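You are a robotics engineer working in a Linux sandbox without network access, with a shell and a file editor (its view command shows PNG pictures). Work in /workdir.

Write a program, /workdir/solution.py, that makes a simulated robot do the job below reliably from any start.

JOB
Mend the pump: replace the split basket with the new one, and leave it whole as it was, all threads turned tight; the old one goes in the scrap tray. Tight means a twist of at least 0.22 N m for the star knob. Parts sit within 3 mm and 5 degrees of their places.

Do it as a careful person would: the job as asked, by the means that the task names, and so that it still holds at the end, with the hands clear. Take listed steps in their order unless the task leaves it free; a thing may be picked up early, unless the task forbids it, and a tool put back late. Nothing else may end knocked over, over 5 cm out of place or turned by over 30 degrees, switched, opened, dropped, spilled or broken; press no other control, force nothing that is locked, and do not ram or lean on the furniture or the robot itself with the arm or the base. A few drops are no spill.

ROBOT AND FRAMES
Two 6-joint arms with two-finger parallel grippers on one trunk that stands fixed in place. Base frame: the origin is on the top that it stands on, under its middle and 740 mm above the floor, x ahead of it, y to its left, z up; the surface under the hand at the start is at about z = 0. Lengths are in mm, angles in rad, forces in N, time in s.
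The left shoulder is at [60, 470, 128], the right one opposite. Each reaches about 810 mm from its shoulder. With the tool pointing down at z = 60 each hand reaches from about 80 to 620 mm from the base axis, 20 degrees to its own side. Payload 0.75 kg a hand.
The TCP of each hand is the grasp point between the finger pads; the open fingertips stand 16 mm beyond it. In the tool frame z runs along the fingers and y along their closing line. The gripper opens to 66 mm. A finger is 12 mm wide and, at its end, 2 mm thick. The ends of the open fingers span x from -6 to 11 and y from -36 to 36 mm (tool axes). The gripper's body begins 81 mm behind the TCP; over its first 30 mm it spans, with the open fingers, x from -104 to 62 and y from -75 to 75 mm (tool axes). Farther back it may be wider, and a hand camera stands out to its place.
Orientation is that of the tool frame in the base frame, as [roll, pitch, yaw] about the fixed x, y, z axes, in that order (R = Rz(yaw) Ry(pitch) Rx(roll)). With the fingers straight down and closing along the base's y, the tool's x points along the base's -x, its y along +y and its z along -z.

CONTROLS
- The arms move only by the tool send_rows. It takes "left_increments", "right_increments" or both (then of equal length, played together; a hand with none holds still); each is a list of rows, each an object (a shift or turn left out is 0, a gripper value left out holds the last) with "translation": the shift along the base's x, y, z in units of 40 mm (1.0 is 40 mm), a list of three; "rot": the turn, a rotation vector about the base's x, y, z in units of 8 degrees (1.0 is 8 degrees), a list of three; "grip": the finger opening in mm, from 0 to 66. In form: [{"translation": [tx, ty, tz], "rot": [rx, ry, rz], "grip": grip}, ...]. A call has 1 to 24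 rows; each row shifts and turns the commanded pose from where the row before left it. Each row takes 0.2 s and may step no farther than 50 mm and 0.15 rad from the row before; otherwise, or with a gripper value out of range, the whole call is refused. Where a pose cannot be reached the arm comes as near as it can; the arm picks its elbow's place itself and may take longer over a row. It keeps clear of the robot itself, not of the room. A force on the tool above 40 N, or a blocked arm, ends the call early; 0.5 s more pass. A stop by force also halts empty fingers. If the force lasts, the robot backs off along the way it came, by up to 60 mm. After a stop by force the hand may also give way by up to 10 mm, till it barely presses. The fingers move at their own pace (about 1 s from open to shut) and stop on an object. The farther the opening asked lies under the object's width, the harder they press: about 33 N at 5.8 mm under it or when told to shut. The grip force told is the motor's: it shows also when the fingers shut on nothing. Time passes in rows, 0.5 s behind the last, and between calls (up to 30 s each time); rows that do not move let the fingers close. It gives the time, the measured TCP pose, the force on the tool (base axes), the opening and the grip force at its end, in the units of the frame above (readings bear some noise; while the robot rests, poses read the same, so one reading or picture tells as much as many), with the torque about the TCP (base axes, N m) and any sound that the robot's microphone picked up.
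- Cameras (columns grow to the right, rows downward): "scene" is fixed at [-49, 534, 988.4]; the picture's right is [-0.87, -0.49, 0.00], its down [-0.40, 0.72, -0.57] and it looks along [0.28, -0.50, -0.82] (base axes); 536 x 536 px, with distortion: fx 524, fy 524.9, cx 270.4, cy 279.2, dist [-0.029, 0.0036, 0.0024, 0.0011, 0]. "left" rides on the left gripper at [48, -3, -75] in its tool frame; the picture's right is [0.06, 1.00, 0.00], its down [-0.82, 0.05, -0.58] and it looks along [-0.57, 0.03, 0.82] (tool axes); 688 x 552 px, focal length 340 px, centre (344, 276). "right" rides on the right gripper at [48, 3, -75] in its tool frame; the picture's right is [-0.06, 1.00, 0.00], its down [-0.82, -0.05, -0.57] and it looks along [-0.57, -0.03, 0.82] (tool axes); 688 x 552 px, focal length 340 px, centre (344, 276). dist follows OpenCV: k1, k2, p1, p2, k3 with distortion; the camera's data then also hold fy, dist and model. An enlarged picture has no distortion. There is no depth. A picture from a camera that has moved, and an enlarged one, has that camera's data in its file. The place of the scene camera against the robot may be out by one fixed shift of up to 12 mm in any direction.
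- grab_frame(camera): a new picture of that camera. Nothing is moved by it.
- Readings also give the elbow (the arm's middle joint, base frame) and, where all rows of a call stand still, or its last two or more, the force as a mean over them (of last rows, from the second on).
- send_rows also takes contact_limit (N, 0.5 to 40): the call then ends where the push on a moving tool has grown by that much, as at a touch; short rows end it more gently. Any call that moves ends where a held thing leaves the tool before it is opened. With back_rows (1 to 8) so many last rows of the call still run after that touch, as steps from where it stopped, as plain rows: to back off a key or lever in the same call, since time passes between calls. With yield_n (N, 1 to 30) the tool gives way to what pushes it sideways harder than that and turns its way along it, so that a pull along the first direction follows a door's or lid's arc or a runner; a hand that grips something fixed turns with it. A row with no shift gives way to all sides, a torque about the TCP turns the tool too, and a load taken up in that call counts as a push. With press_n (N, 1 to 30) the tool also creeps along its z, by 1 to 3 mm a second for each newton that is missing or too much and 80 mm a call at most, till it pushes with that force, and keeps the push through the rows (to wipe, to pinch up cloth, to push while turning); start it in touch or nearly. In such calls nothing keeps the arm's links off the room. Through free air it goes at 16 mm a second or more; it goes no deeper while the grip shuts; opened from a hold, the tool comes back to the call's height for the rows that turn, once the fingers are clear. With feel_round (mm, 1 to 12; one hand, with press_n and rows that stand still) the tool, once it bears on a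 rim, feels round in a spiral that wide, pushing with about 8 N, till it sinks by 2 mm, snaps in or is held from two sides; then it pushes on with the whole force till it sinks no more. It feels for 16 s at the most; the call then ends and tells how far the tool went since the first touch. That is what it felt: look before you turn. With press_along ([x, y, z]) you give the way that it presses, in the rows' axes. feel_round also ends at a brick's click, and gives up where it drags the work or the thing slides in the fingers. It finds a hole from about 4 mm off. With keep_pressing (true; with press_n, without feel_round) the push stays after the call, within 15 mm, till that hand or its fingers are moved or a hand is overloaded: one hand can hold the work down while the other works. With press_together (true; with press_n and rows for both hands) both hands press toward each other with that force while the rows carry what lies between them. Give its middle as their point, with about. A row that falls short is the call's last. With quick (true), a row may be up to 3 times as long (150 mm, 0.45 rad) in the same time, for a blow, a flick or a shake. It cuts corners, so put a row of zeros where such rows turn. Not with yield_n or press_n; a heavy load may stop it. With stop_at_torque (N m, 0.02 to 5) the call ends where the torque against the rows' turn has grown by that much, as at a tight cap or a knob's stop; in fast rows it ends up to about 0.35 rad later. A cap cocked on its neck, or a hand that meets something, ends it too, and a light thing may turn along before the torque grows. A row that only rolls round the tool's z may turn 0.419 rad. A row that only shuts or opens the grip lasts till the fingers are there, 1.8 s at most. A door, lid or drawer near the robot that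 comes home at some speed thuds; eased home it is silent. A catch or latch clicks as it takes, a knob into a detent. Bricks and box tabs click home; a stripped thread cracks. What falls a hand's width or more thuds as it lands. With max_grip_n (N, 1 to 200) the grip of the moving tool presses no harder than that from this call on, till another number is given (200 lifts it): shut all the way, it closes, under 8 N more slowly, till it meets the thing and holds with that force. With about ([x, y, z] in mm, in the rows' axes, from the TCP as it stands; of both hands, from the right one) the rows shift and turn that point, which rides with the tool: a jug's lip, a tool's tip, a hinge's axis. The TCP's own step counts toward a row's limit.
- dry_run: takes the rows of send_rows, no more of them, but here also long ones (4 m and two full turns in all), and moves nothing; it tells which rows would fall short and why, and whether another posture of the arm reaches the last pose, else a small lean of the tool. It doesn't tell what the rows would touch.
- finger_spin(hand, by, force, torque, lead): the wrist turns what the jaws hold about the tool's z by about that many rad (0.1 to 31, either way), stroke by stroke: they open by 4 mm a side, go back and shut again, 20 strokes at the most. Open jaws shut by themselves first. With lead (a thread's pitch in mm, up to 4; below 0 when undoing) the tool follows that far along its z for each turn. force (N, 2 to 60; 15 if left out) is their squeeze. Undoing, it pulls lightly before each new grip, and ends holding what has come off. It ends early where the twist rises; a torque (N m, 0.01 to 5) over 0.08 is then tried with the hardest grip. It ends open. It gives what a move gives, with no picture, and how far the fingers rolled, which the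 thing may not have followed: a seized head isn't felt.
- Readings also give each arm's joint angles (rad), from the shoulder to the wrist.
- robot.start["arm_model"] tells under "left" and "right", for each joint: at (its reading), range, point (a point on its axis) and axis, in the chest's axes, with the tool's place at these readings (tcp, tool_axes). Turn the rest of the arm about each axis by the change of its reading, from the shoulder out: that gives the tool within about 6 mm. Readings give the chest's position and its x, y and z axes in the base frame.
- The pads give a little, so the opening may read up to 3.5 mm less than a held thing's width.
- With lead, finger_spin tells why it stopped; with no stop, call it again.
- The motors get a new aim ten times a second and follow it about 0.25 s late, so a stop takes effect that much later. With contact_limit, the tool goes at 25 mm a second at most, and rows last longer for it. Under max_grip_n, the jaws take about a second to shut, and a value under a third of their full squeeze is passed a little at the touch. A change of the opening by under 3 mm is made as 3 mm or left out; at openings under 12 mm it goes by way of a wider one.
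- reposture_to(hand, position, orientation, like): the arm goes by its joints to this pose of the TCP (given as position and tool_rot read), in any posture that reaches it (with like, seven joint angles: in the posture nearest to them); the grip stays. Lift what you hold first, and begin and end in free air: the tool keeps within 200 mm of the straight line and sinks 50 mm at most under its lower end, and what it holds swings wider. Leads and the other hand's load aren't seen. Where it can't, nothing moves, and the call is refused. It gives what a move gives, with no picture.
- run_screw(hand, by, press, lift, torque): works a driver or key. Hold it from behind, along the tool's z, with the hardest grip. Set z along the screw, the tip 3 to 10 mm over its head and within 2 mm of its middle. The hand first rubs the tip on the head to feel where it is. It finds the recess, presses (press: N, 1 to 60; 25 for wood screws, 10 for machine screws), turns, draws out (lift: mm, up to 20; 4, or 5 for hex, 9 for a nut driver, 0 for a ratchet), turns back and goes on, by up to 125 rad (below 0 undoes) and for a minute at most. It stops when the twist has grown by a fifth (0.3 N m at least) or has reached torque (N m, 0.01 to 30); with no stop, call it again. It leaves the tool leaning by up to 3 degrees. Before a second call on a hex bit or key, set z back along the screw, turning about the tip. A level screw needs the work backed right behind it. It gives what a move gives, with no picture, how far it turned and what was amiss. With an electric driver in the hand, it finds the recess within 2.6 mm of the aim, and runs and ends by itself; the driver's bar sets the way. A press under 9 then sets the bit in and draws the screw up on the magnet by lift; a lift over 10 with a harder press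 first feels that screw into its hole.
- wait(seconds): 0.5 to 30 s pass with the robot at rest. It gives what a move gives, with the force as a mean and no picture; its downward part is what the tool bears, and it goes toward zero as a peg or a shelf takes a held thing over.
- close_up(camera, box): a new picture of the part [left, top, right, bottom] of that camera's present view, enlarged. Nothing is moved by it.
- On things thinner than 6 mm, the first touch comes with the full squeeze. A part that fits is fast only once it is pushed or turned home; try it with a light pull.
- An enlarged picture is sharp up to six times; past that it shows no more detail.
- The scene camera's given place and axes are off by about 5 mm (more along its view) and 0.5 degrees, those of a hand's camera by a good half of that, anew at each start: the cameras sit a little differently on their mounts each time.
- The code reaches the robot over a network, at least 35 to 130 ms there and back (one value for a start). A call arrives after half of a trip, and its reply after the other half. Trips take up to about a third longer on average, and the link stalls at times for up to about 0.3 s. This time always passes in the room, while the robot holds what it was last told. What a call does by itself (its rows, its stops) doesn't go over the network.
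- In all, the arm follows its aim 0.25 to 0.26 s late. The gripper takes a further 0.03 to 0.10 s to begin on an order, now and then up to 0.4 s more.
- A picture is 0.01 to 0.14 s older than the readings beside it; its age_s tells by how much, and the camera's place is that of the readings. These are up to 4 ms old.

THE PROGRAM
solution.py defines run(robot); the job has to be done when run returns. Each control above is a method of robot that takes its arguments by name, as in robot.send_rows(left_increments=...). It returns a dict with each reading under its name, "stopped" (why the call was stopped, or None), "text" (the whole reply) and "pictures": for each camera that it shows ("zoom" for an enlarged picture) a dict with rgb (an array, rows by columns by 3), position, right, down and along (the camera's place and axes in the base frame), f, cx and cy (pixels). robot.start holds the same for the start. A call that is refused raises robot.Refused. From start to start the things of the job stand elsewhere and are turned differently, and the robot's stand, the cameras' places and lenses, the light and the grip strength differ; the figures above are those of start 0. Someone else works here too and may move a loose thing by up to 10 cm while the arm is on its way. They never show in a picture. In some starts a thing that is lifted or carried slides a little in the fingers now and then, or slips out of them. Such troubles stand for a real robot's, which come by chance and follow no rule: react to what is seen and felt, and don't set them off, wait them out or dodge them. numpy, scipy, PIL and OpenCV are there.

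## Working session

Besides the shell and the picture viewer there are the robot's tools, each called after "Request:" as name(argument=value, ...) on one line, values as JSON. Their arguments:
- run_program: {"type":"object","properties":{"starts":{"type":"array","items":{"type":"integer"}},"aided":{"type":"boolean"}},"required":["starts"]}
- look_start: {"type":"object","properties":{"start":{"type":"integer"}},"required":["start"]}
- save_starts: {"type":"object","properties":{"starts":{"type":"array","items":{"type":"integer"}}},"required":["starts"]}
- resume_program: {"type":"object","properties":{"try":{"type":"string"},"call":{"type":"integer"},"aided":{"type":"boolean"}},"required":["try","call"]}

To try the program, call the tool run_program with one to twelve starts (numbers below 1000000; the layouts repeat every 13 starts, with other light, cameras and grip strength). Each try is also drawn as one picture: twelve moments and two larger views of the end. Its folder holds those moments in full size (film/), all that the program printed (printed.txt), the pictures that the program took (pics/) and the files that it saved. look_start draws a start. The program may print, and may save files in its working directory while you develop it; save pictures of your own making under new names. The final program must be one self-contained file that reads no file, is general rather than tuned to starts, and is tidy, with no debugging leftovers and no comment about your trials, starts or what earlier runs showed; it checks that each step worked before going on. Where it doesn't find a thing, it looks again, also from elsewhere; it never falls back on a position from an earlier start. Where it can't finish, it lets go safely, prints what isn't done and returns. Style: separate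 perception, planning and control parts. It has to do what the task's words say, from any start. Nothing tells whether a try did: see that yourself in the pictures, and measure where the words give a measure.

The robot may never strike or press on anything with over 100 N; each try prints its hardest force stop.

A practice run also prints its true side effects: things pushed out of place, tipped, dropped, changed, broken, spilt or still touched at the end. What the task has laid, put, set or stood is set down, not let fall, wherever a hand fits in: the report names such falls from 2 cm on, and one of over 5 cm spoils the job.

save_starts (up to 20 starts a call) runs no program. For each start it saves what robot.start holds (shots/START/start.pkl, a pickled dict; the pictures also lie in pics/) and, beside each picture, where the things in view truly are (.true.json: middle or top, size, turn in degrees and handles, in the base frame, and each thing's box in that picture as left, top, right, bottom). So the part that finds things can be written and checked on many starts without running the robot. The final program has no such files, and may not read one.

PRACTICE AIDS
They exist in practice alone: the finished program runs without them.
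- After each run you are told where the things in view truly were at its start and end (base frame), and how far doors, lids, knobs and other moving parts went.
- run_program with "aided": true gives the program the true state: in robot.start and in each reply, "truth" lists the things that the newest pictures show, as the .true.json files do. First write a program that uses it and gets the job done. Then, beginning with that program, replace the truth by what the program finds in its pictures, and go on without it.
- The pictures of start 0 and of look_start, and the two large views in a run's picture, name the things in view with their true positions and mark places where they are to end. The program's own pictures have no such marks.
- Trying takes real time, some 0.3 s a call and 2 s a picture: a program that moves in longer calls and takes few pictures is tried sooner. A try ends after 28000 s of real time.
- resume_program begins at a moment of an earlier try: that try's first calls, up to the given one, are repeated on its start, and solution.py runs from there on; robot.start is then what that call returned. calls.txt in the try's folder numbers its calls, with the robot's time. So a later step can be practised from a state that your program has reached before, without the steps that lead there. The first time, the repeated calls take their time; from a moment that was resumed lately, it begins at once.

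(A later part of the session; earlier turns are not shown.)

```bash
cd /workdir; cat dev/go.py; cat dev/x.py; sed -n 1,400p runs/034_start145/notes.txt | awk 'NR>=1' | grep -n "" | sed -n '1,140p' | cut -c1-200
```

```text
_view=Arm.view
def view(s):
    if time.time()-T0>4200: raise Failure('dev: out of real time')
    return _view(s)
Arm.view=view
def main(R): whole(fresh(R))

# ---------------- dev harness ----------------
import pickle,time,os,traceback,functools,glob
np.set_printoptions(precision=1,suppress=True,linewidth=220)
G=globals()
class Rec:
    """logs calls; keeps notes in a file instead of stdout"""
    def __init__(s,robot):
        s.r=robot;s.start=robot.start;s.Refused=robot.Refused;s.log=[];s.truth=robot.start.get('truth');s.n=0;s.pics=0;s.t=robot.start.get('t',0);s.known={}
    def __getattr__(s,name):
        f=getattr(s.r,name)
        def g(**k):
            s.n+=1
            try: r=f(**k)
            except s.Refused as e:
                note('REFUSED',name,e);raise
            s.t=r.get('t',s.t)
            if r.get('pictures'): s.pics+=1
            if 'truth' in r:s.truth=r['truth']
            if 'truth' in r: watch(s,r)
            s.log.append((s.n,name,k,{a:(b if a!='pictures' else {c:{x:y for x,y in p.items() if x!='rgb'} for c,p in b.items()}) for a,b in r.items()}))
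            extra=[l for l in r['text'].split('\n') if l and not l.startswith(('left_','right_','t:','chest','taken','left joints allow','right joints allow','hardest press','stops so far'))]
            if extra and name!='grab_frame' and name!='close_up': note('   REPLY',name,extra)
            return r
        return g
    def save(s): pickle.dump(s.log,open('log.pkl','wb'))
def watch(s,r):
    T=r['truth'];T=T['things'] if isinstance(T,dict) else T;job=JOB[0]
    held=[h.part.name for h in job.hands.values() if h.part is not None] if job else []
    for t in T:
        if 'centre' not in t or t['name'] in held:continue
        old=s.known.setdefault(t['name'],[]);c=np.array(t['centre'])
        near=min(old,key=lambda o:length(o-c),default=None)
        if near is None or length(near-c)>6:
            if near is not None: note('WATCH',t['name'],near,'->',c,t['yaw'],t.get('tilt'))
            old.append(c)
NOTE=open('notes.txt','w');REC=[None];JOB=[None];DEPTH=[0]
def note(*a): print(f'{REC[0].n if REC[0] else 0:4d}',' '*DEPTH[0],*a,file=NOTE,flush=True)
def tthings(name):
    T=REC[0].truth or []
    if isinstance(T,dict): T=T['things']
    return [t for t in T if t['name']==name]
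def tinfo(name): return [(t.get('centre',t.get('top')),t['yaw'],t.get('tilt')) for t in tthings(name)]
def d6(d): return np.r_[d[:3],np.degrees(d[3:])]
def brief(f): return None if f is None else np.r_[f[:3,3],math.degrees(yaw_of(f)),math.degrees(lean_of(f))]
def show(a,tag,goal=None):
    note(tag,'p',a.tool[:3,3],'' if goal is None else d6(difference(a.tool,goal)),'F',a.reading('force'),'tw %.2f'%a.twist,'w',a.opening,a.reading('finger_force'))
class Pk(pickle.Pickler):
    def persistent_id(s,o):
        if o is REC[0]: return '@robot'
        if isinstance(o,(type,Kind,Shape)):
            for k,v in G.items():
                if v is o and (not isinstance(o,type) or o.__module__==Job.__module__): return k
class Up(pickle.Unpickler):
    def persistent_load(s,k): return REC[0] if k=='@robot' else G[k]
def dump(obj,path):
    with open(path,'wb') as f: Pk(f).dump(obj)
def checkpoint(tag):
    os.makedirs('ck',exist_ok=True);dump((REC[0].n,JOB[0]),f'ck/{REC[0].n:04d}_{tag}.pkl')
def trace(cls,name,after=None,before=None):
    f=getattr(cls,name)
    @functools.wraps(f)
    def g(s,*a,**k):
        if before: before(s,*a,**k)
        DEPTH[0]+=1
        try: r=f(s,*a,**k)
        except (Mishap,Failure) as e:
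            if not getattr(e,'told',0): e.told=1;note('!!',type(e).__name__,name,e)
            raise
        finally: DEPTH[0]-=1
        if after: after(s,r,*a,**k)
        return r
    setattr(cls,name,g)
FITS=[]
def keepfit(tag,view,shape,frame,fit,others):
    FITS.append((REC[0].n,REC[0].pics,tag,view.frame.copy(),np.packbits(view.cover<400),shape,frame,fit.frame,fit.support,fit.count,list(others)))
_fit_part=fit_part
def fit_part(view,kind,frame,doubt,pivot,others=(),radius=15):
    f=_fit_part(view,kind,frame,doubt,pivot,others,radius);keepfit('part',view,kind.shape,frame,f,others)
    note('fit part %.2f/%d'%(f.support,f.count),d6(difference(f.frame,frame)),'pic',REC[0].pics);return f
def _m(s,r,view,shape,frame,drift,others=()):
    keepfit('match',view,shape,frame,r[0],others);note('match',s.side,drift,'%.2f/%d'%(r[0].support,r[0].count),d6(difference(r[0].frame,frame)),'pic',REC[0].pics)
trace(Arm,'match',_m)
trace(Arm,'locate',lambda s,r,*a,**k:note('-> ',brief(r),'err',d6(s.error.at(s.q,s.load))))
trace(Arm,'calibrate',lambda s,r,*a:note('calibrate',s.side,r,s.mount[:3,3]))
trace(Arm,'settle',lambda s,r,goal,*a,**k:show(s,'settled',goal))
trace(Arm,'sweep',lambda s,r,goals,*a,**k:show(s,f'swept {s.side} {len(goals)}',goals[-1]))
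trace(Arm,'send')
DRIVES=[]
_drive=Arm.drive
def drive(s,postures,free=True,**o):
    s.sync();q0=s.q;a0=s.chain.angles(s.aim);st=s.friction.state.copy();aims=[];send=s.send
    def spy(steps,*a,**k):
        p=s.aim
        for x in steps: p=nudge(x,p[:3,3])@p;aims.append(s.chain.angles(p))
        return send(steps,*a,**k)
    s.send=spy
    try: return _drive(s,postures,free,**o)
    finally:
        del s.send;DRIVES.append(dict(n=REC[0].n,side=s.side,q0=q0,a0=a0,due=postures[-1],aims=np.array(aims),q=s.q,free=free,load=s.load,state=st,burden=s.chain.burden(s.q)))
Arm.drive=drive
def _believed(s,r,part,*a,**k):
    f=s.world.frame_of(part)
    note(part.name,'believed',None if f is None else brief(f@pose(UP*part.kind.shape.edges[:,2].max()/2)),'true',tinfo(part.name))
trace(Hand,'see_closely',_believed)
trace(Knobwork,'look',lambda s,r:(_believed(s,r,s.knob),note('pump true',tinfo('pool pump'))))
trace(Hand,'see_hold',lambda s,r,view:note('held',s.part.name,brief(s.arm.tool@s.hold@pose(UP*s.part.kind.shape.edges[:,2].max()/2)),'true',tinfo(s.part.name),'hold',s.hold[:3,3]))
trace(Knobwork,'stroke',lambda s,r,turn,*a:(show(s.arm,'stroke %.2f -> %.2f %s z%.1f'%(turn,r[0],r[1],s.knob.mount[2,3]),s.grasp(s.turn))))
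trace(Hand,'clasp',lambda s,r,*a:show(s.arm,'clasp'))
trace(Hand,'lift',lambda s,r,*a:show(s.arm,'lifted'))
trace(Hand,'lower',lambda s,r,frame,beyond:show(s.arm,'lowered %.1f'%r,s.over(frame,0)))
trace(Knobwork,'comes_off',lambda s,r,*a:show(s.arm,'comes_off %s'%r))
for _n in('screw','tighten','unscrew'): trace(Knobwork,_n,before=(lambda n:lambda s,*a,**k:note('#',n,'swing %.2f'%s.swing))(_n))
for _n in('take','set_down','fit_on','reach','travel'): trace(Hand,_n,before=(lambda n:lambda s,*a,**k:n=='travel' or note('#',n,s.side))(_n))
trace(Scout,'find',_believed,lambda s,part,*a:note('# find',part.name))
trace(Scout,'find_pump',lambda s,r,*a:note('pump',brief(s.world.pump),'true',tinfo('strainer lid'),tinfo('pool pump')),lambda s,*a:note('# find pump'))
trace(Job,'plan',lambda s,r,part,goal:note('plan',r.side,'tilt %.0f cost %.0f'%(math.degrees(math.acos(min(1,-r.hold[2,2])))*np.sign(1e-9-r.hold[0,2]),r.cost),brief(r.relay)))
trace(Job,'is_seated',lambda s,r,part:(note('seated',r,brief(part.mount)),_believed(s,r,part)))
trace(Job,'is_in_tray',lambda s,r,part:note('in tray',r))
trace(Job,'empty_hand',before=lambda s,part:(note('# EMPTY HAND'),checkpoint('mishap')))
trace(Scout,'track',_believed,lambda s,part:note('# TRACK',part.name))
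trace(Scout,'sees_on_pump',lambda s,r,part:note('on pump',r))
trace(Scout,'search',before=lambda s,part:note('# SEARCH',part.name))
trace(Scout,'sightings',lambda s,r,view,part,c,half:note('sightings',c,half,'pic',REC[0].pics,' | '.join('%.2f/%d %s'%(g.support,g.count,brief(g.frame@pose(part.kind.middle))) for g in r[:3])))
trace(Scout,'inspect',lambda s,r,part,p,sup:(note('INSPECT',r>=sup,'%.2f'%r,'mount' if part.mount is not None else 'fallen' if part.fallen else 'standing'),_believed(s,r,part)))
_fit_freely=fit_freely
def fit_freely(view,kind,frame,others,radius):
    f=_fit_freely(view,kind,frame,others,radius);keepfit('free',view,kind.whole,frame,f,others)
    note('fit free %.2f/%d'%(f.support,f.count),d6(difference(f.frame@pose(kind.middle),frame@pose(kind.middle))),'pic',REC[0].pics);return f
_followed=followed
def followed(view,shape,period,frame,taken,others):
    r=_followed(view,shape,period,frame,taken,others)
    if r is not frame: note('FOLLOWED',len(shape.edges),brief(frame),'->',brief(r),'pic',REC[0].pics)
    return r
_roll=Arm.roll
def roll(s,angle,*a,**k):
    r=_roll(s,angle,*a,**k)
    if abs(angle-.03)<1e-9: note('tw %.2f'%s.twist)
    return r
Arm.roll=roll
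_run=run
def _b(s,part,goal):
    checkpoint(part.name.replace(' ','_')+'_'+goal);note('=====',part.name,goal,'t',REC[0].t,'real %.0f'%(time.time()-T0))
trace(Job,'bring',before=_b)
trace(Job,'carry')
T0=time.time()
def fresh(R):
    JOB[0]=Job(R);return JOB[0]
def resume(R,path):
    with open(glob.glob(path)[0],'rb') as f: R.n,JOB[0]=Up(f).load()
    JOB[0].prepare=lambda:None;del JOB[0].prepare;Job.prepare=lambda s:None
    return JOB[0]
def whole(job):
    try: job.run()
    except (Failure,Mishap) as e: note('FAILED',repr(e));print('FAILED',e);checkpoint('failed')
    job.leave()
def run(robot):
    R=REC[0]=Rec(robot)
    try: main(R)
    except Exception as e:
        note(traceback.format_exc()[-1500:] if not isinstance(e,(Mishap,Failure)) else repr(e));print('EXC',repr(e))
    finally:
        print('real %.0f'%(time.time()-T0),'steps left',len(JOB[0].steps) if JOB[0] else None)
        note('END t',R.t,'real %.0f'%(time.time()-T0));R.save();dump(FITS,'fits.pkl');dump(DRIVES,'drives.pkl');checkpoint('end')
1:   1    WATCH star knob [341. -14. 237.] -> [ 436. -153.  237.] -146.0 0
2:   2   swept right 1 p [ 296.6 -470.4  347.2] [-3.4 -0.4  2.2 -0.1 -0.4 -0. ] F [0.2, -0.7, 1.2] tw 0.04 w 66.0 0.1
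3:   4   swept left 1 p [284.3 389.1 344.5] [-1.2  1.2 -0.5 -0.2 -0.3  0.1] F [-1.6, 0.8, -4.0] tw 0.00 w 66.0 0.1
4:   5  calibrate left True [ 49.2  -5.3 -78.1]
5:   6   swept left 1 p [302.5 471.6 343.9] [ 2.5  1.6 -1.1 -0.   0.3  0.2] F [2.0, 0.1, 0.7] tw -0.01 w 66.0 0.0
6:   7   swept right 1 p [ 286.9 -387.   342.8] [ 1.4  0.9 -2.2  0.   0.6 -0.1] F [0.6, 0.9, -1.5] tw 0.03 w 66.0 0.2
7:   8  calibrate right True [ 48.6   4.7 -77.2]
8:   8  # find pump
9:   9    swept right 1 p [ 297.3 -469.2  348. ] [-2.7  0.8  3.  -0.1 -0.7 -0. ] F [0.1, -0.8, 2.7] tw 0.01 w 66.0 0.0
10:  11   swept right 1 p [ 326.  -148.2  384.3] [-1.4 -0.7  0.8 -0.1 -0.1  0.3] F [-1.3, -1.5, -3.2] tw -0.03 w 66.0 0.1
11:  12    match right (25, 6) 0.86/340 [-20.4  -9.8  -5.7   0.1   2.8   2.2] pic 4
12:  12   ->  [ 392.9  -83.     0.  -144.2    0. ] err [ 6.4  0.8  3.1 -0.  -2.7 -0.1]
13:  12  pump [ 392.9  -83.     0.  -144.2    0. ] true [([388.0, -84.0, 184.0], -146.0, 0)] [([328.0, -125.0, 117.0], -146.0, 0)]
14:  12  # find pump
15:  13    swept right 1 p [ 301.2 -469.8  344.7] [ 1.2  0.2 -0.3 -0.  -0.1  0.2] F [1.2, -0.3, 3.2] tw -0.01 w 66.0 0.1
16:  14   swept left 1 p [330.8  17.1 336.8] [-1.8 -0.   3.6 -0.1 -0.2 -0.1] F [3.2, -3.5, 3.6] tw 0.03 w 66.0 0.1
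17:  15    match left (1.5, 0.5) 0.92/396 [-1.8 -7.4  5.2 -0.7 -0.8 -1.8] pic 5
18:  15   ->  [ 392.9  -82.8    0.  -144.4    0. ] err [ 3.6  1.5 -3.1  0.7  0.8  1.6]
19:  15  pump [ 392.9  -82.8    0.  -144.4    0. ] true [([388.0, -84.0, 184.0], -146.0, 0)] [([328.0, -125.0, 117.0], -146.0, 0)]
20:  16   swept left 1 p [299.8 469.7 345.9] [-0.2 -0.3  0.9  0.3 -0.1 -0.3] F [1.1, -1.0, 1.7] tw -0.01 w 66.0 0.0
21:  17  # find new basket
22:  19   swept right 1 p [ 246.4 -371.8  321.9] [ 0.2  1.5  0.4  0.   0.  -0.1] F [-0.4, 0.7, 0.2] tw -0.05 w 66.0 0.0
23:  20   match right (25, 6) 0.95/159 [-1.7  3.1  0.4  0.4  0.4 -0.2] pic 8
24:  20    match right (25, 6) 0.95/159 [-1.7  3.1  0.4  0.4  0.4 -0.2] pic 8
25:  20   ->  [ 267.1 -360.1    0.    89.6    0. ] err [ 6.7 -2.4  0.9 -1.  -2.5  0.2]
26:  20  new basket believed [ 267.1 -360.1   63.    89.6    0. ] true [([264.0, -365.0, 64.0], 88.0, 0)]
27:  20  # find scrap tray
28:  21    swept right 1 p [ 300.2 -469.7  343.5] [ 0.2  0.3 -1.5 -0.1  0.3  0.2] F [0.5, 0.4, -0.1] tw 0.03 w 66.0 0.0
29:  23   swept left 1 p [368.6 213.5 330. ] [-1.3 -0.2  2.9 -0.2 -0.2 -0.1] F [1.1, 1.0, -0.5] tw -0.01 w 66.0 0.0
30:  24    match left (25, 6) 0.99/80 [-6.2  7.7 -3.5  0.4  0.3  2.2] pic 10
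31:  24   ->  [403.6 188.1   0.    1.6   0. ] err [1.2 1.8 0.5 0.8 0.3 1.8]
32:  24  scrap tray believed [403.6 188.1  17.5   1.6   0. ] true [([400.0, 185.0, 4.0], -90.0, None), ([400.0, 185.0, 18.0], -90.0, 0)]
33:  25   swept left 1 p [228.9 300.  346.5] [-0.8 -0.3  1.5  0.1 -0.1 -0.3] F [-1.0, -0.1, -1.4] tw 0.02 w 66.0 0.1
34:  28   swept left 1 p [299.3 467.9 343. ] [-0.7 -2.1 -2.   0.2  0.7 -0.3] F [-1.3, -0.5, -2.8] tw 0.02 w 66.0 0.0
35:  31   swept right 1 p [ 229.3 -302.4  346.2] [-0.4 -2.1  1.2  0.3 -0.3  0. ] F [0.1, -0.4, -1.0] tw 0.04 w 66.0 0.1
36:  34   swept right 1 p [ 300.9 -471.6  345. ] [ 0.9 -1.6  0.  -0.   0.2 -0.1] F [1.3, -0.2, 2.5] tw -0.03 w 66.0 0.1
37:  36  ===== star knob table t 61.7 real 151
38:  37    plan right tilt 10 cost 28 None
39:  37    # find pump
40:  38     swept right 1 p [ 348.7 -131.   365.5] [-2.3  0.5  0.4  0.5 -0.2 -0.1] F [-0.4, 0.4, -0.4] tw -0.02 w 66.0 0.1
41:  39      match right (1.5, 0.5) 0.83/327 [ 0.8 -0.4  0.4  0.2  0.   0.2] pic 20
42:  39     ->  [ 393.   -82.8    0.  -144.3    0. ] err [ 5.3  2.   2.  -0.1 -2.6 -0.4]
43:  39    pump [ 393.   -82.8    0.  -144.3    0. ] true [([388.0, -84.0, 184.0], -146.0, 0)] [([328.0, -125.0, 117.0], -146.0, 0)]
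44:  39    plan right tilt 10 cost 28 None
45:  39    # take right
46:  39     # reach right
47:  41       swept right 1 p [ 435.  -156.2  284.8] [-1.6 -0.7  1.4  0.1 -0.2  0.3] F [-1.8, -2.8, -1.0] tw -0.00 w 55.9 0.1
48:  42        match right (1.5, 0.5) 0.91/203 [-0.9 -1.   0.9  0.6  0.2  0.1] pic 21
49:  42       ->  [ 392.7  -83.7    0.  -144.5    0. ] err [ 5.2  4.   1.4 -1.1 -2.9 -0.1]
50:  42       fit part 0.92/84 [ 0.1 -0.  -0.2 -0.  -0.  -0.2] pic 21
51:  42      star knob believed [ 441.6 -152.1  236.2 -144.6    0. ] true [([341.0, -14.0, 237.0], -146.0, 0), ([436.0, -153.0, 237.0], -146.0, 0)]
52:  43      settled p [ 437.  -155.6  279. ] [ 0.6  0.9 -4.2 -0.3  0.2  0.4] F [0.8, 1.5, -0.1] tw -0.01 w 55.9 0.0
53:  48      settled p [ 441.4 -152.4  248.1] [ 0.4  0.2 -0.6  0.1  0.1  0. ] F [-0.3, 0.1, -0.8] tw 0.03 w 55.9 0.0
54:  48     # unscrew swing 1.22
55:  52      settled p [ 440.9 -151.9  251.2] [ 0.  -0.2  2.5 -0.  -0.6  0.2] F [-1.5, -0.7, -1.0] tw 0.03 w 55.9 0.0
56:  54      stroke -1.22 -> 2.44 False z223.3 p [ 441.9 -153.3  252.4] [-0.  -0.4  3.2  0.1  0.6 -0. ] F [-0.1, -1.3, 4.2] tw -0.01 w 38.4 19.3
57:  58      settled p [ 440.8 -152.4  247.1] [-0.1 -0.8 -2.1  0.1  0.1  0. ] F [-3.3, -2.9, -2.8] tw 0.02 w 55.4 0.1
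58:  60      stroke -1.22 -> 2.44 False z223.8 p [ 441.8 -153.3  251.8] [-0.1 -0.4  2.1  0.1 -0.2  0. ] F [-7.7, -5.4, -4.6] tw -0.01 w 38.9 8.8
59:  64      settled p [ 441.1 -150.8  247.6] [ 0.2  0.9 -2.1  0.1  0.3  0.3] F [2.9, 2.3, 1.4] tw -0.00 w 55.9 0.2
60:  66      stroke -1.22 -> 2.43 False z224.2 p [ 442.3 -153.2  249.1] [ 0.4 -0.3 -1.1 -0.2 -0.2 -0. ] F [3.9, 0.8, 7.8] tw -0.06 w 38.2 7.0
61:  68      settled p [ 440.1 -150.8  250. ] [-0.8  0.9 -0.2 -0.1  0.5  0. ] F [0.4, -1.1, -0.8] tw -0.01 w 55.2 0.1
62:  70      stroke -1.22 -> 2.44 False z224.7 p [ 442.4 -153.3  250.8] [ 0.5 -0.4  0.2 -0.4 -0.4 -0. ] F [-7.1, -3.5, -6.7] tw 0.03 w 38.6 7.9
63:  73       fit part 0.90/87 [ 0.7 -1.4  0.3 -0.  -0.   2.7] pic 22
64:  73      star knob believed [ 442.4 -153.4  238.2   56.5    0. ] true [([341.0, -14.0, 237.0], -145.0, 0), ([436.0, -153.0, 239.0], 55.0, 0)]
65:  73      pump true [([329.0, -125.0, 117.0], -145.0, 0)]
66:  75      settled p [ 442.2 -152.2  250.1] [ 0.6  0.9 -0.6 -0.3 -0.1 -0.2] F [6.0, 4.5, 2.1] tw 0.02 w 55.7 0.0
67:  77      stroke -1.22 -> 2.44 False z225.2 p [ 442.1 -152.8  251.1] [-0.6  1.5  0.   0.4 -0.1  0. ] F [-3.6, -0.8, -2.9] tw 0.01 w 38.9 7.8
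68:  79      settled p [ 442.4 -152.3  251.5] [ 0.8  0.8  0.4 -0.5 -0.2  0.1] F [5.0, 4.0, 3.2] tw -0.01 w 55.9 0.1
69:  81      stroke -1.22 -> 2.44 False z225.7 p [ 442.1 -152.5  251.1] [-0.6  1.8 -0.5  0.6 -0.   0. ] F [3.9, 3.4, 3.8] tw 0.02 w 38.2 8.1
70:  83      settled p [ 441.7 -152.3  253. ] [ 0.   0.7  1.4 -0.4 -0.4  0.2] F [4.3, 4.0, 3.5] tw 0.00 w 55.2 0.0
71:  85      stroke -1.22 -> 2.44 False z226.2 p [ 442.1 -152.8  251.6] [-0.6  1.5 -0.5  0.7 -0.1  0. ] F [1.3, 2.3, -3.6] tw -0.07 w 39.1 5.8
72:  87      settled p [ 441.1 -153.3  254.3] [-0.5 -0.3  2.2 -0.5 -0.3  0.3] F [-3.6, -2.1, -2.3] tw 0.04 w 55.2 0.0
73:  89      stroke -1.22 -> 2.43 False z226.7 p [ 442.5 -154.4  256.3] [-0.2 -0.1  3.7  0.7 -0.1  0. ] F [-2.5, -2.3, -2.9] tw 0.01 w 38.2 7.9
74:  92       fit part 0.92/88 [ 0.3 -0.2 -0.5 -0.  -0.  -8.1] pic 23
75:  92      star knob believed [ 442.7 -153.7  240.1 -113.     0. ] true [([341.0, -15.0, 237.0], -146.0, 0), ([436.0, -153.0, 241.0], -114.0, 0)]
76:  92      pump true [([329.0, -125.0, 117.0], -146.0, 0)]
77:  93      settled p [ 441.  -153.6  252.9] [-0.9 -0.3  0.3 -0.3 -0.1 -0.1] F [3.2, 4.2, 2.5] tw 0.03 w 55.2 0.1
78:  95      stroke -1.22 -> 2.45 False z227.2 p [ 442.6 -154.   252.7] [-0.3  0.5 -0.3  0.5  0.4 -0. ] F [-3.0, -0.4, -1.0] tw 0.04 w 38.9 5.9
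79:  97      settled p [ 442.7 -153.6  252.2] [ 0.8 -0.3 -0.9 -0.1 -0.6  0.3] F [4.4, 4.9, 3.0] tw -0.01 w 55.9 0.0
80:  99      stroke -1.22 -> 2.44 False z227.6 p [ 441.9 -152.2  251.9] [-1.1  2.3 -1.7  0.5  0.5 -0. ] F [-1.2, 0.6, -2.6] tw -0.01 w 38.9 9.2
81: 102      settled p [ 441.3 -154.3  255.9] [-0.6 -1.1  2.3  0.2 -0.3  0.1] F [3.5, 3.3, 2.1] tw -0.02 w 55.9 0.1
82: 104        WATCH star knob [ 436. -153.  237.] -> [ 436. -154.  243.] -57.0 0
83: 104      stroke -1.22 -> 2.44 False z228.1 p [ 442.3 -153.6  258.3] [-0.7  0.9  4.2  0.2  0.2 -0. ] F [-3.5, -0.4, -1.6] tw 0.01 w 38.2 8.2
84: 107      settled p [ 441.9 -153.3  253.9] [-0.1 -0.1 -0.2  0.   0.3 -0.2] F [4.4, 3.9, 2.5] tw -0.02 w 55.2 0.1
85: 109      stroke -1.22 -> 2.45 False z228.6 p [ 442.1 -152.9  252.6] [-0.8  1.6 -1.9 -0.4  0.2  0. ] F [-2.8, -0.5, -0.4] tw 0.09 w 38.9 6.0
86: 112       fit part 0.88/84 [-0.1 -0.1 -0.1 -0.  -0.  -3.1] pic 24
87: 112      star knob believed [ 442.5 -153.8  242.1   84.1    0. ] true [([341.0, -15.0, 237.0], -146.0, 0), ([436.0, -154.0, 243.0], 83.0, 0)]
88: 112      pump true [([329.0, -125.0, 117.0], -146.0, 0)]
89: 115      settled p [ 441.7 -153.9  253.7] [-0.1 -0.5 -0.8  0.   0.1  0. ] F [-2.3, -2.2, -2.3] tw 0.03 w 55.9 0.1
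90: 117      stroke -1.22 -> 2.44 False z229.1 p [ 441.8 -152.6  255.2] [-1.   2.   0.2  0.3 -0.1  0. ] F [-3.9, 0.7, -7.2] tw 0.04 w 38.9 8.3
91: 121      settled p [ 442.2 -153.5  253.3] [ 0.4 -0.1 -1.7  0.1  0.2 -0. ] F [2.0, 0.9, 1.1] tw 0.02 w 55.7 0.1
92: 123      stroke -1.22 -> 2.45 False z229.6 p [ 442.  -153.   254.5] [-0.8  1.6 -1.  -0.1  0.   0. ] F [6.4, 6.4, 8.1] tw -0.03 w 38.2 7.9
93: 126      settled p [ 441.6 -153.9  257.3] [-0.2 -0.5  1.8  0.   0.1 -0.1] F [0.5, 0.3, -0.7] tw 0.02 w 55.2 0.1
94: 128      stroke -1.22 -> 2.45 False z230.1 p [ 441.9 -152.8  256.6] [-0.9  1.9  0.6 -0.3  0.1  0. ] F [-5.1, -1.0, -3.7] tw 0.07 w 38.9 9.0
95: 131      settled p [ 442.5 -154.1  254.3] [ 0.7 -0.7 -1.7  0.1  0.2 -0.1] F [-2.4, -2.3, -2.4] tw 0.02 w 55.9 0.1
96: 132      stroke -0.12 -> 1.35 False z230.3 p [ 443.1 -152.9  255.4] [ 1.2  1.5 -0.8  0.2  0.1 -0. ] F [-2.4, 1.0, 1.5] tw -0.01 w 38.9 7.2
97: 134      settled p [ 441.7 -153.2  258.2] [-0.1  0.2  1.9  0.2 -0.3  0.1] F [-0.6, -0.8, -1.2] tw -0.04 w 55.7 0.1
98: 135      stroke 0.00 -> 1.22 False z230.5 p [ 441.8 -154.1  259.6] [-0.1  0.2  3.1  0.8 -0.1 -0. ] F [-2.0, 0.2, -2.4] tw 0.04 w 38.4 8.0
99: 136       clasp p [ 441.6 -154.1  259.7]  F [-1.9, 0.0, -3.4] tw 0.01 w 38.4 4.1
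100: 137        WATCH star knob [ 436. -154.  243.] -> [ 437. -155.  272.] -69.0 6
101: 138      comes_off True p [ 442.3 -154.   285.2]  F [4.2, 2.6, 3.3] tw -0.03 w 37.7 30.8
102: 139      fit part 0.97/60 [ 0.9  1.2  1.3  4.8 -3.9  0.4] pic 25
103: 139     held star knob [ 442.8 -153.5  270.9  -67.4    5.9] true [([341.0, -15.0, 237.0], -146.0, 0), ([437.0, -155.0, 272.0], -69.0, 6)] hold [ 2.9  0.1 27.7]
104: 140    swept right 3 p [243.3  79.   69.7] [ 3.2 -1.7  1.9  0.   0.   0. ] F [-0.3, -1.0, 0.1] tw 0.03 w 37.7 29.5
105: 141    # set_down right
106: 142      fit part 0.98/60 [-0.2 -0.2  0.3  0.1  0.3 -0.1] pic 27
107: 142     held star knob [243.1  78.1  55.6 -35.9   0.3] true [([341.0, -15.0, 237.0], -146.0, 0), ([237.0, 78.0, 59.0], -37.0, 0)] hold [ 3.1  0.2 27.4]
108: 151     lowered -1.8 p [240.7  81.7  25.7] [ 0.5  0.8 -1.8  0.3 -0.1 -0.1] F [-1.6, -2.7, -0.5] tw -0.02 w 37.7 29.8
109: 154      WATCH star knob [341. -14. 237.] -> [234.  81.  15.] -37.0 0
110: 155      match right (4, 2) 0.93/87 [-0.7 -0.6 -0.9 -0.3  0.1  0.6] pic 28
111: 155     ->  [240.   80.8   0.  -35.5   0. ] err [ 1.6  6.7  1.3  0.6 -3.2  1. ]
112: 155    star knob believed [240.   80.8  13.4 -35.5   0. ] true [([341.0, -15.0, 237.0], -146.0, 0), ([234.0, 81.0, 15.0], -37.0, 0)]
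113: 155  ===== star knob table t 395.3 real 519
114: 156    plan right tilt 20 cost 49 None
115: 156    # find pump
116: 157     swept right 2 p [ 352.1 -136.   367.7] [ 0.6 -2.1  2.5  0.3 -0.4 -0.2] F [-3.3, -3.6, -4.8] tw -0.01 w 55.7 0.0
117: 158      match right (1.5, 0.5) 0.83/276 [ 0.2  2.5  0.3 -0.1 -0.   0.3] pic 30
118: 158     ->  [ 393.7  -83.8    0.  -144.3    0. ] err [ 4.6  2.8  1.9 -0.4 -2.8 -0.8]
119: 158    pump [ 393.7  -83.8    0.  -144.3    0. ] true [([389.0, -84.0, 184.0], -146.0, 0)] [([329.0, -126.0, 117.0], -146.0, 0)]
120: 158    plan right tilt 20 cost 49 None
121: 158    # take right
122: 158     # reach right
123: 160       swept right 1 p [336.6 -27.1 280.4] [-0.8  0.1 -1.2 -0.2  0.2 -0.1] F [2.5, 3.3, 2.5] tw 0.03 w 55.7 0.0
124: 161        match right (1.5, 0.5) 0.83/175 [ 1.3 -1.1  1.1 -0.3  0.  -0.1] pic 31
125: 161       ->  [ 394.4  -83.8    0.  -144.4    0. ] err [ 2.8  4.2  1.8  0.  -3.  -0.1]
126: 161       fit part 0.76/88 [ 0.2  0.4 -0.4 -0.  -0.  -0.3] pic 31
127: 161      star knob believed [ 345.8  -15.1  236.1 -144.7    0. ] true [([341.0, -15.0, 237.0], -146.0, 0), ([234.0, 81.0, 15.0], -37.0, 0)]
128: 161      settled p [335.9 -27.3 279.6] [-2.6 -0.6 -1.6 -0.1  0.2 -0.1] F [2.5, 3.3, 2.5] tw 0.03 w 55.7 0.0
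129: 165      settled p [344.6 -16.9 247.9] [-0.2 -0.3 -0.4 -0.1  0.1 -0. ] F [-0.5, -0.6, -1.7] tw -0.00 w 55.7 0.0
130: 165     # unscrew swing 0.79
131: 167      settled p [343.5 -15.1 249.6] [-0.6  0.4  1.3  0.2 -0.1 -0.1] F [-0.8, -0.1, -1.2] tw 0.01 w 55.7 0.0
132: 168      stroke -0.79 -> 1.57 False z223.0 p [346.2 -17.2 252. ] [ 0.  -0.5  3.3  0.3  0.   0. ] F [1.1, 2.5, -2.0] tw 0.16 w 38.4 18.5
133: 171      settled p [344.  -16.2 250.8] [-0.1 -0.7  2.1 -0.2 -0.2 -0.5] F [-1.7, -5.0, -3.5] tw -0.02 w 55.4 0.1
134: 172      stroke -0.79 -> 1.58 False z223.3 p [346.6 -17.4 252.4] [ 0.5 -0.7  3.4  0.1 -0.3  0. ] F [-5.1, -4.4, -6.5] tw 0.08 w 38.4 19.3
135: 174      settled p [344.3 -16.1 249.9] [ 0.2 -0.6  0.8 -0.2 -0.3  0. ] F [-2.7, -3.6, -3.5] tw -0.02 w 55.4 0.0
136: 175      stroke -0.79 -> 1.56 False z223.6 p [346.1 -16.4 250.1] [-0.   0.3  0.7  0.5 -0.1  0. ] F [2.2, 2.4, 4.3] tw -0.01 w 38.4 8.5
137: 176      settled p [344.6 -14.8 248. ] [ 0.5  0.7 -1.3 -0.3 -0.5  0. ] F [2.3, 3.8, 3.0] tw -0.02 w 55.4 0.0
138: 177      stroke -0.79 -> 1.57 False z223.9 p [345.9 -15.4 248.3] [-0.3  1.4 -1.3  0.8 -0.4  0. ] F [0.5, 3.0, 0.1] tw 0.07 w 38.4 8.2
139: 179      settled p [344.  -15.4 247.2] [-0.1  0.1 -2.5 -0.1  0.2  0.1] F [2.1, 4.3, 1.7] tw -0.01 w 55.4 0.2
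140: 180      stroke -0.79 -> 1.57 False z224.2 p [345.9 -16.6 246.8] [-0.3  0.1 -3.1 -0.2  0.2  0. ] F [-0.1, 3.4, 0.5] tw -0.03 w 38.2 7.3
```

```bash
cd /workdir; sed -n '141,235p' runs/034_start145/notes.txt | cut -c1-220
```

```text
 183      settled p [344.1 -15.8 248.1] [-0.  -0.3 -1.8 -0.1  0.3  0. ] F [-0.4, -1.5, -1.4] tw -0.03 w 55.2 0.0
 184      stroke -0.79 -> 1.57 False z224.6 p [346.2 -17.8 249.6] [ 0.1 -1.1 -0.7 -0.2  0.   0. ] F [0.0, 3.0, 0.2] tw -0.04 w 38.2 8.4
 185      settled p [343.5 -15.6 250.9] [-0.6 -0.2  0.6  0.2  0.2 -0.1] F [-2.0, -2.9, -2.1] tw -0.03 w 55.2 0.1
 186      stroke -0.79 -> 1.57 False z224.9 p [346.3 -17.9 252.5] [ 0.2 -1.2  1.9 -0.   0.1 -0. ] F [3.4, 5.3, 0.6] tw 0.00 w 38.2 7.9
 188       fit part 0.79/85 [ 0.6 -0.4 -0.7 -0.  -0.  -5.2] pic 32
 188      star knob believed [346.3 -15.5 238.3 119.4   0. ] true [([341.0, -15.0, 240.0], 118.0, 0)]
 188      pump true [([329.0, -126.0, 117.0], -146.0, 0)]
 190      settled p [344.6 -16.7 250.2] [-0.1 -0.8 -0.3  0.1  0.3 -0. ] F [1.2, 2.0, 1.0] tw 0.02 w 55.2 0.1
 191      stroke -0.79 -> 1.57 False z225.2 p [346.3 -16.8 252.2] [-0.4  0.4  1.3 -0.   0.2  0. ] F [2.2, 4.7, 4.9] tw -0.05 w 38.2 8.0
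 192      settled p [345.3 -16.5 251.8] [ 0.6 -0.5  0.9  0.1 -0.  -0. ] F [1.8, 4.2, 2.2] tw -0.01 w 55.2 0.0
 193      stroke -0.79 -> 1.57 False z225.5 p [346.1 -16.3 251.3] [-0.6  0.9  0.2  0.   0.1 -0. ] F [-3.9, 0.1, -5.8] tw 0.06 w 38.2 8.0
 194      settled p [345.9 -16.1 253.6] [ 1.3 -0.2  2.4  0.2 -0.  -0.1] F [0.0, 0.4, 0.2] tw 0.01 w 55.2 0.0
 195      stroke -0.79 -> 1.57 False z225.8 p [346.1 -16.1 255.3] [-0.7  1.1  3.8  0.2  0.1 -0. ] F [1.4, 3.1, 0.9] tw -0.02 w 38.2 7.8
 198      settled p [344.4 -16.5 250.8] [-0.3 -0.6 -0.7 -0.1 -0.1 -0. ] F [-1.7, -3.3, -3.5] tw 0.01 w 55.2 0.1
 199      stroke -0.79 -> 1.57 False z226.1 p [346.2 -17.  251.9] [-0.5  0.2  0.   0.3 -0.1  0. ] F [2.0, 1.9, 6.1] tw -0.06 w 38.2 8.1
 200      settled p [344.  -15.6 252.3] [-0.6  0.4  0.5 -0.1 -0.2  0.2] F [2.7, 3.5, 2.4] tw -0.00 w 55.2 0.1
 201      stroke -0.79 -> 1.56 False z226.4 p [346.  -16.4 253.6] [-0.7  0.8  1.5  0.7 -0.3  0. ] F [4.4, 7.6, 0.9] tw -0.07 w 38.2 8.9
 202      settled p [344.5 -15.2 253.4] [-0.2  0.8  1.3 -0.4 -0.6  0.1] F [-1.5, -5.0, -3.5] tw -0.03 w 55.2 0.0
 203      stroke -0.79 -> 1.57 False z226.7 p [346.  -16.  250.9] [-0.7  1.2 -1.5  0.4 -0.4  0. ] F [-1.3, 0.3, -3.1] tw 0.08 w 38.2 8.0
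 204      settled p [345.5 -16.  251. ] [ 0.9 -0.1 -1.4 -0.4 -0.6 -0.3] F [-0.1, -0.5, -0.8] tw 0.01 w 55.2 0.0
 205      stroke -0.79 -> 1.58 False z227.1 p [346.  -16.1 253.7] [-0.7  1.1  1.   1.  -0.5  0. ] F [0.3, 2.9, -0.1] tw 0.01 w 37.9 8.2
 207       fit part 0.77/87 [-0.  -0.2 -0.8 -0.  -0.  -1.6] pic 33
 207      star knob believed [346.3 -15.7 240.5  28.    0. ] true [([341.0, -15.0, 242.0], 27.0, 0)]
 207      pump true [([329.0, -126.0, 117.0], -146.0, 0)]
 208      settled p [344.4 -16.3 251.7] [-0.2 -0.2 -1.1 -0.2 -0.3 -0.1] F [2.5, 4.0, 1.9] tw -0.04 w 55.0 0.1
 209      stroke -0.79 -> 1.57 False z227.4 p [346.2 -16.8 254.7] [-0.5  0.6  1.6  0.7 -0.3  0. ] F [-2.5, -0.2, -4.6] tw 0.01 w 38.2 8.6
 210      settled p [345.4 -15.5 252.7] [ 0.8  0.6 -0.4 -0.5 -0.6  0.2] F [2.2, 4.5, 3.1] tw -0.01 w 55.2 0.0
 211        WATCH star knob [341. -14. 237.] -> [342. -15. 243.] -153.0 0
 211      stroke -0.79 -> 1.57 False z227.7 p [345.9 -15.1 252.3] [-0.8  2.3 -1.1  0.7 -0.6  0. ] F [-0.5, 0.3, -3.7] tw 0.03 w 37.9 8.6
 213      settled p [344.5 -17.2 254.6] [-0.2 -1.1  1.2  0.  -0.  -0.3] F [-0.6, -2.5, -2.5] tw -0.00 w 55.9 0.0
 214      stroke -0.79 -> 1.58 False z228.0 p [346.3 -18.2 256.9] [-0.4 -0.8  3.2  0.2  0.   0. ] F [-4.0, -3.8, -4.6] tw 0.03 w 38.2 7.8
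 216      settled p [344.2 -15.8 253. ] [-0.4  0.3 -0.7 -0.1  0.1  0.1] F [0.7, 3.2, 1.4] tw -0.01 w 55.2 0.1
 217      stroke -0.79 -> 1.57 False z228.3 p [346.2 -17.  254.7] [-0.5  0.4  0.7  0.5 -0.2  0. ] F [0.3, 3.7, -2.5] tw -0.01 w 38.2 8.9
 218      settled p [344.9 -15.2 254.9] [ 0.2  0.9  0.9 -0.3 -0.5 -0.2] F [-1.4, -1.3, -2.2] tw -0.02 w 55.2 0.2
 219      stroke -0.79 -> 1.58 False z228.6 p [346.1 -16.6 254.9] [-0.6  0.8  0.6  0.6 -0.3  0. ] F [3.9, 5.4, 6.5] tw -0.02 w 37.9 8.6
 223      settled p [344.8 -16.  256.5] [0.2 0.1 2.1 0.2 0.2 0. ] F [-0.4, -1.9, -2.0] tw 0.01 w 55.0 0.0
 224      stroke -0.79 -> 1.57 False z228.9 p [346.1 -16.4 257.6] [-0.6  1.   3.   0.1  0.4 -0. ] F [-3.9, -1.5, -2.6] tw 0.10 w 38.2 8.7
 226       fit part 0.83/87 [ 0.1  0.3 -0.6 -0.  -0.  -0.1] pic 34
 226      star knob believed [ 346.4  -15.4  242.4 -151.5    0. ] true [([341.0, -15.0, 244.0], -153.0, 0)]
 226      pump true [([329.0, -126.0, 117.0], -146.0, 0)]
 228      settled p [345.1 -15.9 256.9] [ 0.4 -0.2  2.2  0.1  0.1 -0.1] F [2.3, 4.0, 3.2] tw -0.01 w 55.2 0.1
 229      stroke -0.79 -> 1.57 False z229.3 p [345.8 -16.  258.3] [-1.   1.1  3.4 -0.   0.1  0. ] F [-0.9, 1.3, -1.8] tw -0.01 w 38.2 8.8
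 233      settled p [344.8 -15.1 253.9] [ 0.1  0.7 -1.   0.1 -0.   0. ] F [2.4, 5.6, 3.9] tw 0.04 w 55.2 0.1
 234      stroke -0.79 -> 1.57 False z229.6 p [345.9 -16.  255.7] [-0.9  1.1  0.4  0.5 -0.   0. ] F [1.4, 4.1, -1.1] tw 0.05 w 38.2 8.9
 236      settled p [344.9 -14.8 255. ] [ 0.2  1.  -0.3  0.2  0.1  0. ] F [0.1, 0.3, -0.8] tw 0.02 w 55.2 0.0
 237      stroke -0.79 -> 1.56 False z229.9 p [345.8 -15.7 255.6] [-1.   1.4 -0.   0.2  0.2 -0. ] F [0.0, 2.4, -1.4] tw -0.01 w 38.2 8.5
 238      settled p [345.7 -15.2 255.6] [ 0.9  0.6  0.   0.1 -0.1 -0.1] F [-0.9, -2.8, -1.4] tw -0.03 w 55.2 0.0
 239      stroke -0.79 -> 1.57 False z230.2 p [345.6 -14.9 257.1] [-1.2  2.1  1.2  0.3  0.   0. ] F [-2.9, -1.7, -8.1] tw 0.07 w 38.2 8.2
 241      settled p [345.6 -15.6 257.4] [ 0.8  0.2  1.5  0.2 -0.3 -0.3] F [1.2, 3.5, 1.8] tw -0.00 w 55.2 0.1
 242      stroke -0.36 -> 1.15 False z230.4 p [346.  -16.1 257.8] [-0.1  1.   1.7  0.7  0.  -0. ] F [2.4, 4.8, 4.4] tw 0.02 w 38.2 8.6
 244      settled p [344.5 -15.6 254.4] [-0.2  0.2 -1.7 -0.2  0.1 -0.1] F [1.7, 3.7, 1.9] tw -0.00 w 55.2 0.1
 245      stroke 0.00 -> 0.79 False z230.5 p [344.7 -17.  255. ] [-0.8 -0.2 -1.2  0.1 -0.2  0. ] F [0.0, -0.7, 0.0] tw 0.02 w 38.9 5.6
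 246       clasp p [344.8 -17.1 255.1]  F [0.2, 2.0, 0.0] tw -0.01 w 38.9 3.7
 248        WATCH star knob [234.  81.  15.] -> [455. 137.  35.] 39.0 76
 248           REPLY send_rows ['heard: thud']
 248      comes_off False p [345.5 -15.3 275.1]  F [2.9, 4.7, 2.4] tw 0.01 w 55.2 0.0
 249       WATCH star knob [455. 137.  35.] -> [420. 183.  24.] 56.0 90
 250       fit part 0.25/84 [  2.9   0.1   3.9  -0.    0.  -12.7] pic 35
 250       !! Mishap look the star knob is not where it was
 250   # EMPTY HAND
 252   # TRACK star knob
 252    # find pump
 253     swept right 1 p [ 342.7 -144.4  360.8] [-1.  -1.1  1.9  0.2 -0.1 -0.2] F [-1.0, -0.1, -0.2] tw -0.00 w 66.0 0.1
 254      match right (1.5, 0.5) 0.91/272 [-1.7  0.9  0.2 -0.1 -0.   0.2] pic 36
 254     ->  [ 394.1  -83.4    0.  -144.3    0. ] err [ 5.3  2.   2.4 -0.4 -2.9 -0.6]
 254    pump [ 394.1  -83.4    0.  -144.3    0. ] true [([389.0, -84.0, 184.0], -146.0, 0)] [([329.0, -126.0, 117.0], -146.0, 0)]
 254    # SEARCH star knob
 255     swept right 1 p [302.9 -83.6 303.1] [ 0.5  1.5 -2.2 -0.3  0.2 -0.1] F [3.5, 6.1, 3.5] tw -0.02 w 66.0 0.0
 256     sightings [346.4 -15.4   0. ] 250 pic 37 0.78/130 [421.9 190.   20.4 -94.8  90.3] | 0.70/103 [ 421.9  180.4   18.8 -150.    55.8] | 0.60/115 [422.  191.    4.1  27.1   2.5]
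 257       swept right 1 p [ 296.8 -469.9  348. ] [-3.2  0.1  3.   0.1 -0.9  0.1] F [0.1, 0.7, 1.3] tw -0.03 w 66.0 0.1
 258      swept left 2 p [374.8 226.6 159.3] [ 1.3 -0.8  4.5 -0.3 -0.4 -0.1] F [0.2, -0.5, 0.1] tw 0.02 w 66.0 0.0
 259      sightings [421.9 190.   20.4] 100 pic 38 0.90/150 [423.6 182.6  24.1  55.1  90.4] | 0.57/150 [421.7 179.7  24.8 127.4  53.6] | 0.54/144 [424.4 179.9  19.6 140.6  57.4]
 259      fit free 0.92/154 [-0.3  0.2  0.5  0.6 -0.3  0.1] pic 38
 259      fit free 0.58/150 [-0.9  0.4  0.8 -0.2  1.8 -1.2] pic 38
 259      fit free 0.58/145 [ 0.6  0.1  1.5  5.5 -3.9 -5.6] pic 38
 259      fit free 0.54/129 [ 0.9 -0.5 -1.6  0.8  3.  -2.5] pic 38
 259     INSPECT True 0.92 fallen
 259     star knob believed [423.2 182.8  24.6  55.6  90.3] true [([420.0, 183.0, 24.0], 56.0, 90), ([234.0, 81.0, 15.0], -37.0, 0)]
 259   star knob believed [423.2 182.8  24.6  55.6  90.3] true [([420.0, 183.0, 24.0], 56.0, 90), ([234.0, 81.0, 15.0], -37.0, 0)]
 260    plan left tilt -72 cost 210 None
 260    # find star knob
 261     swept left 2 p [392.4 206.8 224.1] [-0.4  1.4  4.2 -0.5 -0.5  0. ] F [-3.0, 2.8, -3.2] tw 0.00 w 66.0 0.2
 262     fit free 0.88/148 [ 1.3  1.1 -1.5 -0.5 -0.6  0.6] pic 40
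 262    star knob believed [424.6 183.9  23.1  52.7  91. ] true [([420.0, 183.0, 24.0], 56.0, 90), ([234.0, 81.0, 15.0], -37.0, 0)]
 262    plan left tilt -72 cost 213 None
 262    # take left
 262     # reach left
 264       swept left 2 p [407.9 194.7  65.9] [ 0.7 -0.2  5.2 -0.3 -0.7 -0. ] F [1.4, -0.6, 1.1] tw 0.02 w 55.9 0.0
 265       fit free 0.83/149 [-3.1 -1.1  1.7 -0.4  1.  -0.8] pic 41
 265      star knob believed [421.5 182.8  24.8  54.8  90.4] true [([420.0, 183.0, 24.0], 56.0, 90), ([234.0, 81.0, 15.0], -37.0, 0)]
 266      settled p [404.5 192.6  65. ] [ 0.3 -1.3  2.4 -0.3 -0.3 -0.1] F [-0.5, -1.1, 0.0] tw -0.04 w 55.9 0.1
 268      settled p [413.2 188.   29.3] [-0.6  0.2 -0.2  0.1  0.  -0.1] F [-0.6, 1.8, -1.1] tw 0.06 w 55.9 0.1
 269     clasp p [413.6 188.3  29.7]  F [0.6, -0.3, 0.4] tw -0.01 w 37.4 32.7
 270     lifted p [412.7 189.4  65.1]  F [-0.6, 0.8, -1.2] tw -0.01 w 37.4 33.0
 271      fit part 0.88/60 [-0.7  0.7 -0.1  0.4 -0.8  0. ] pic 42
```

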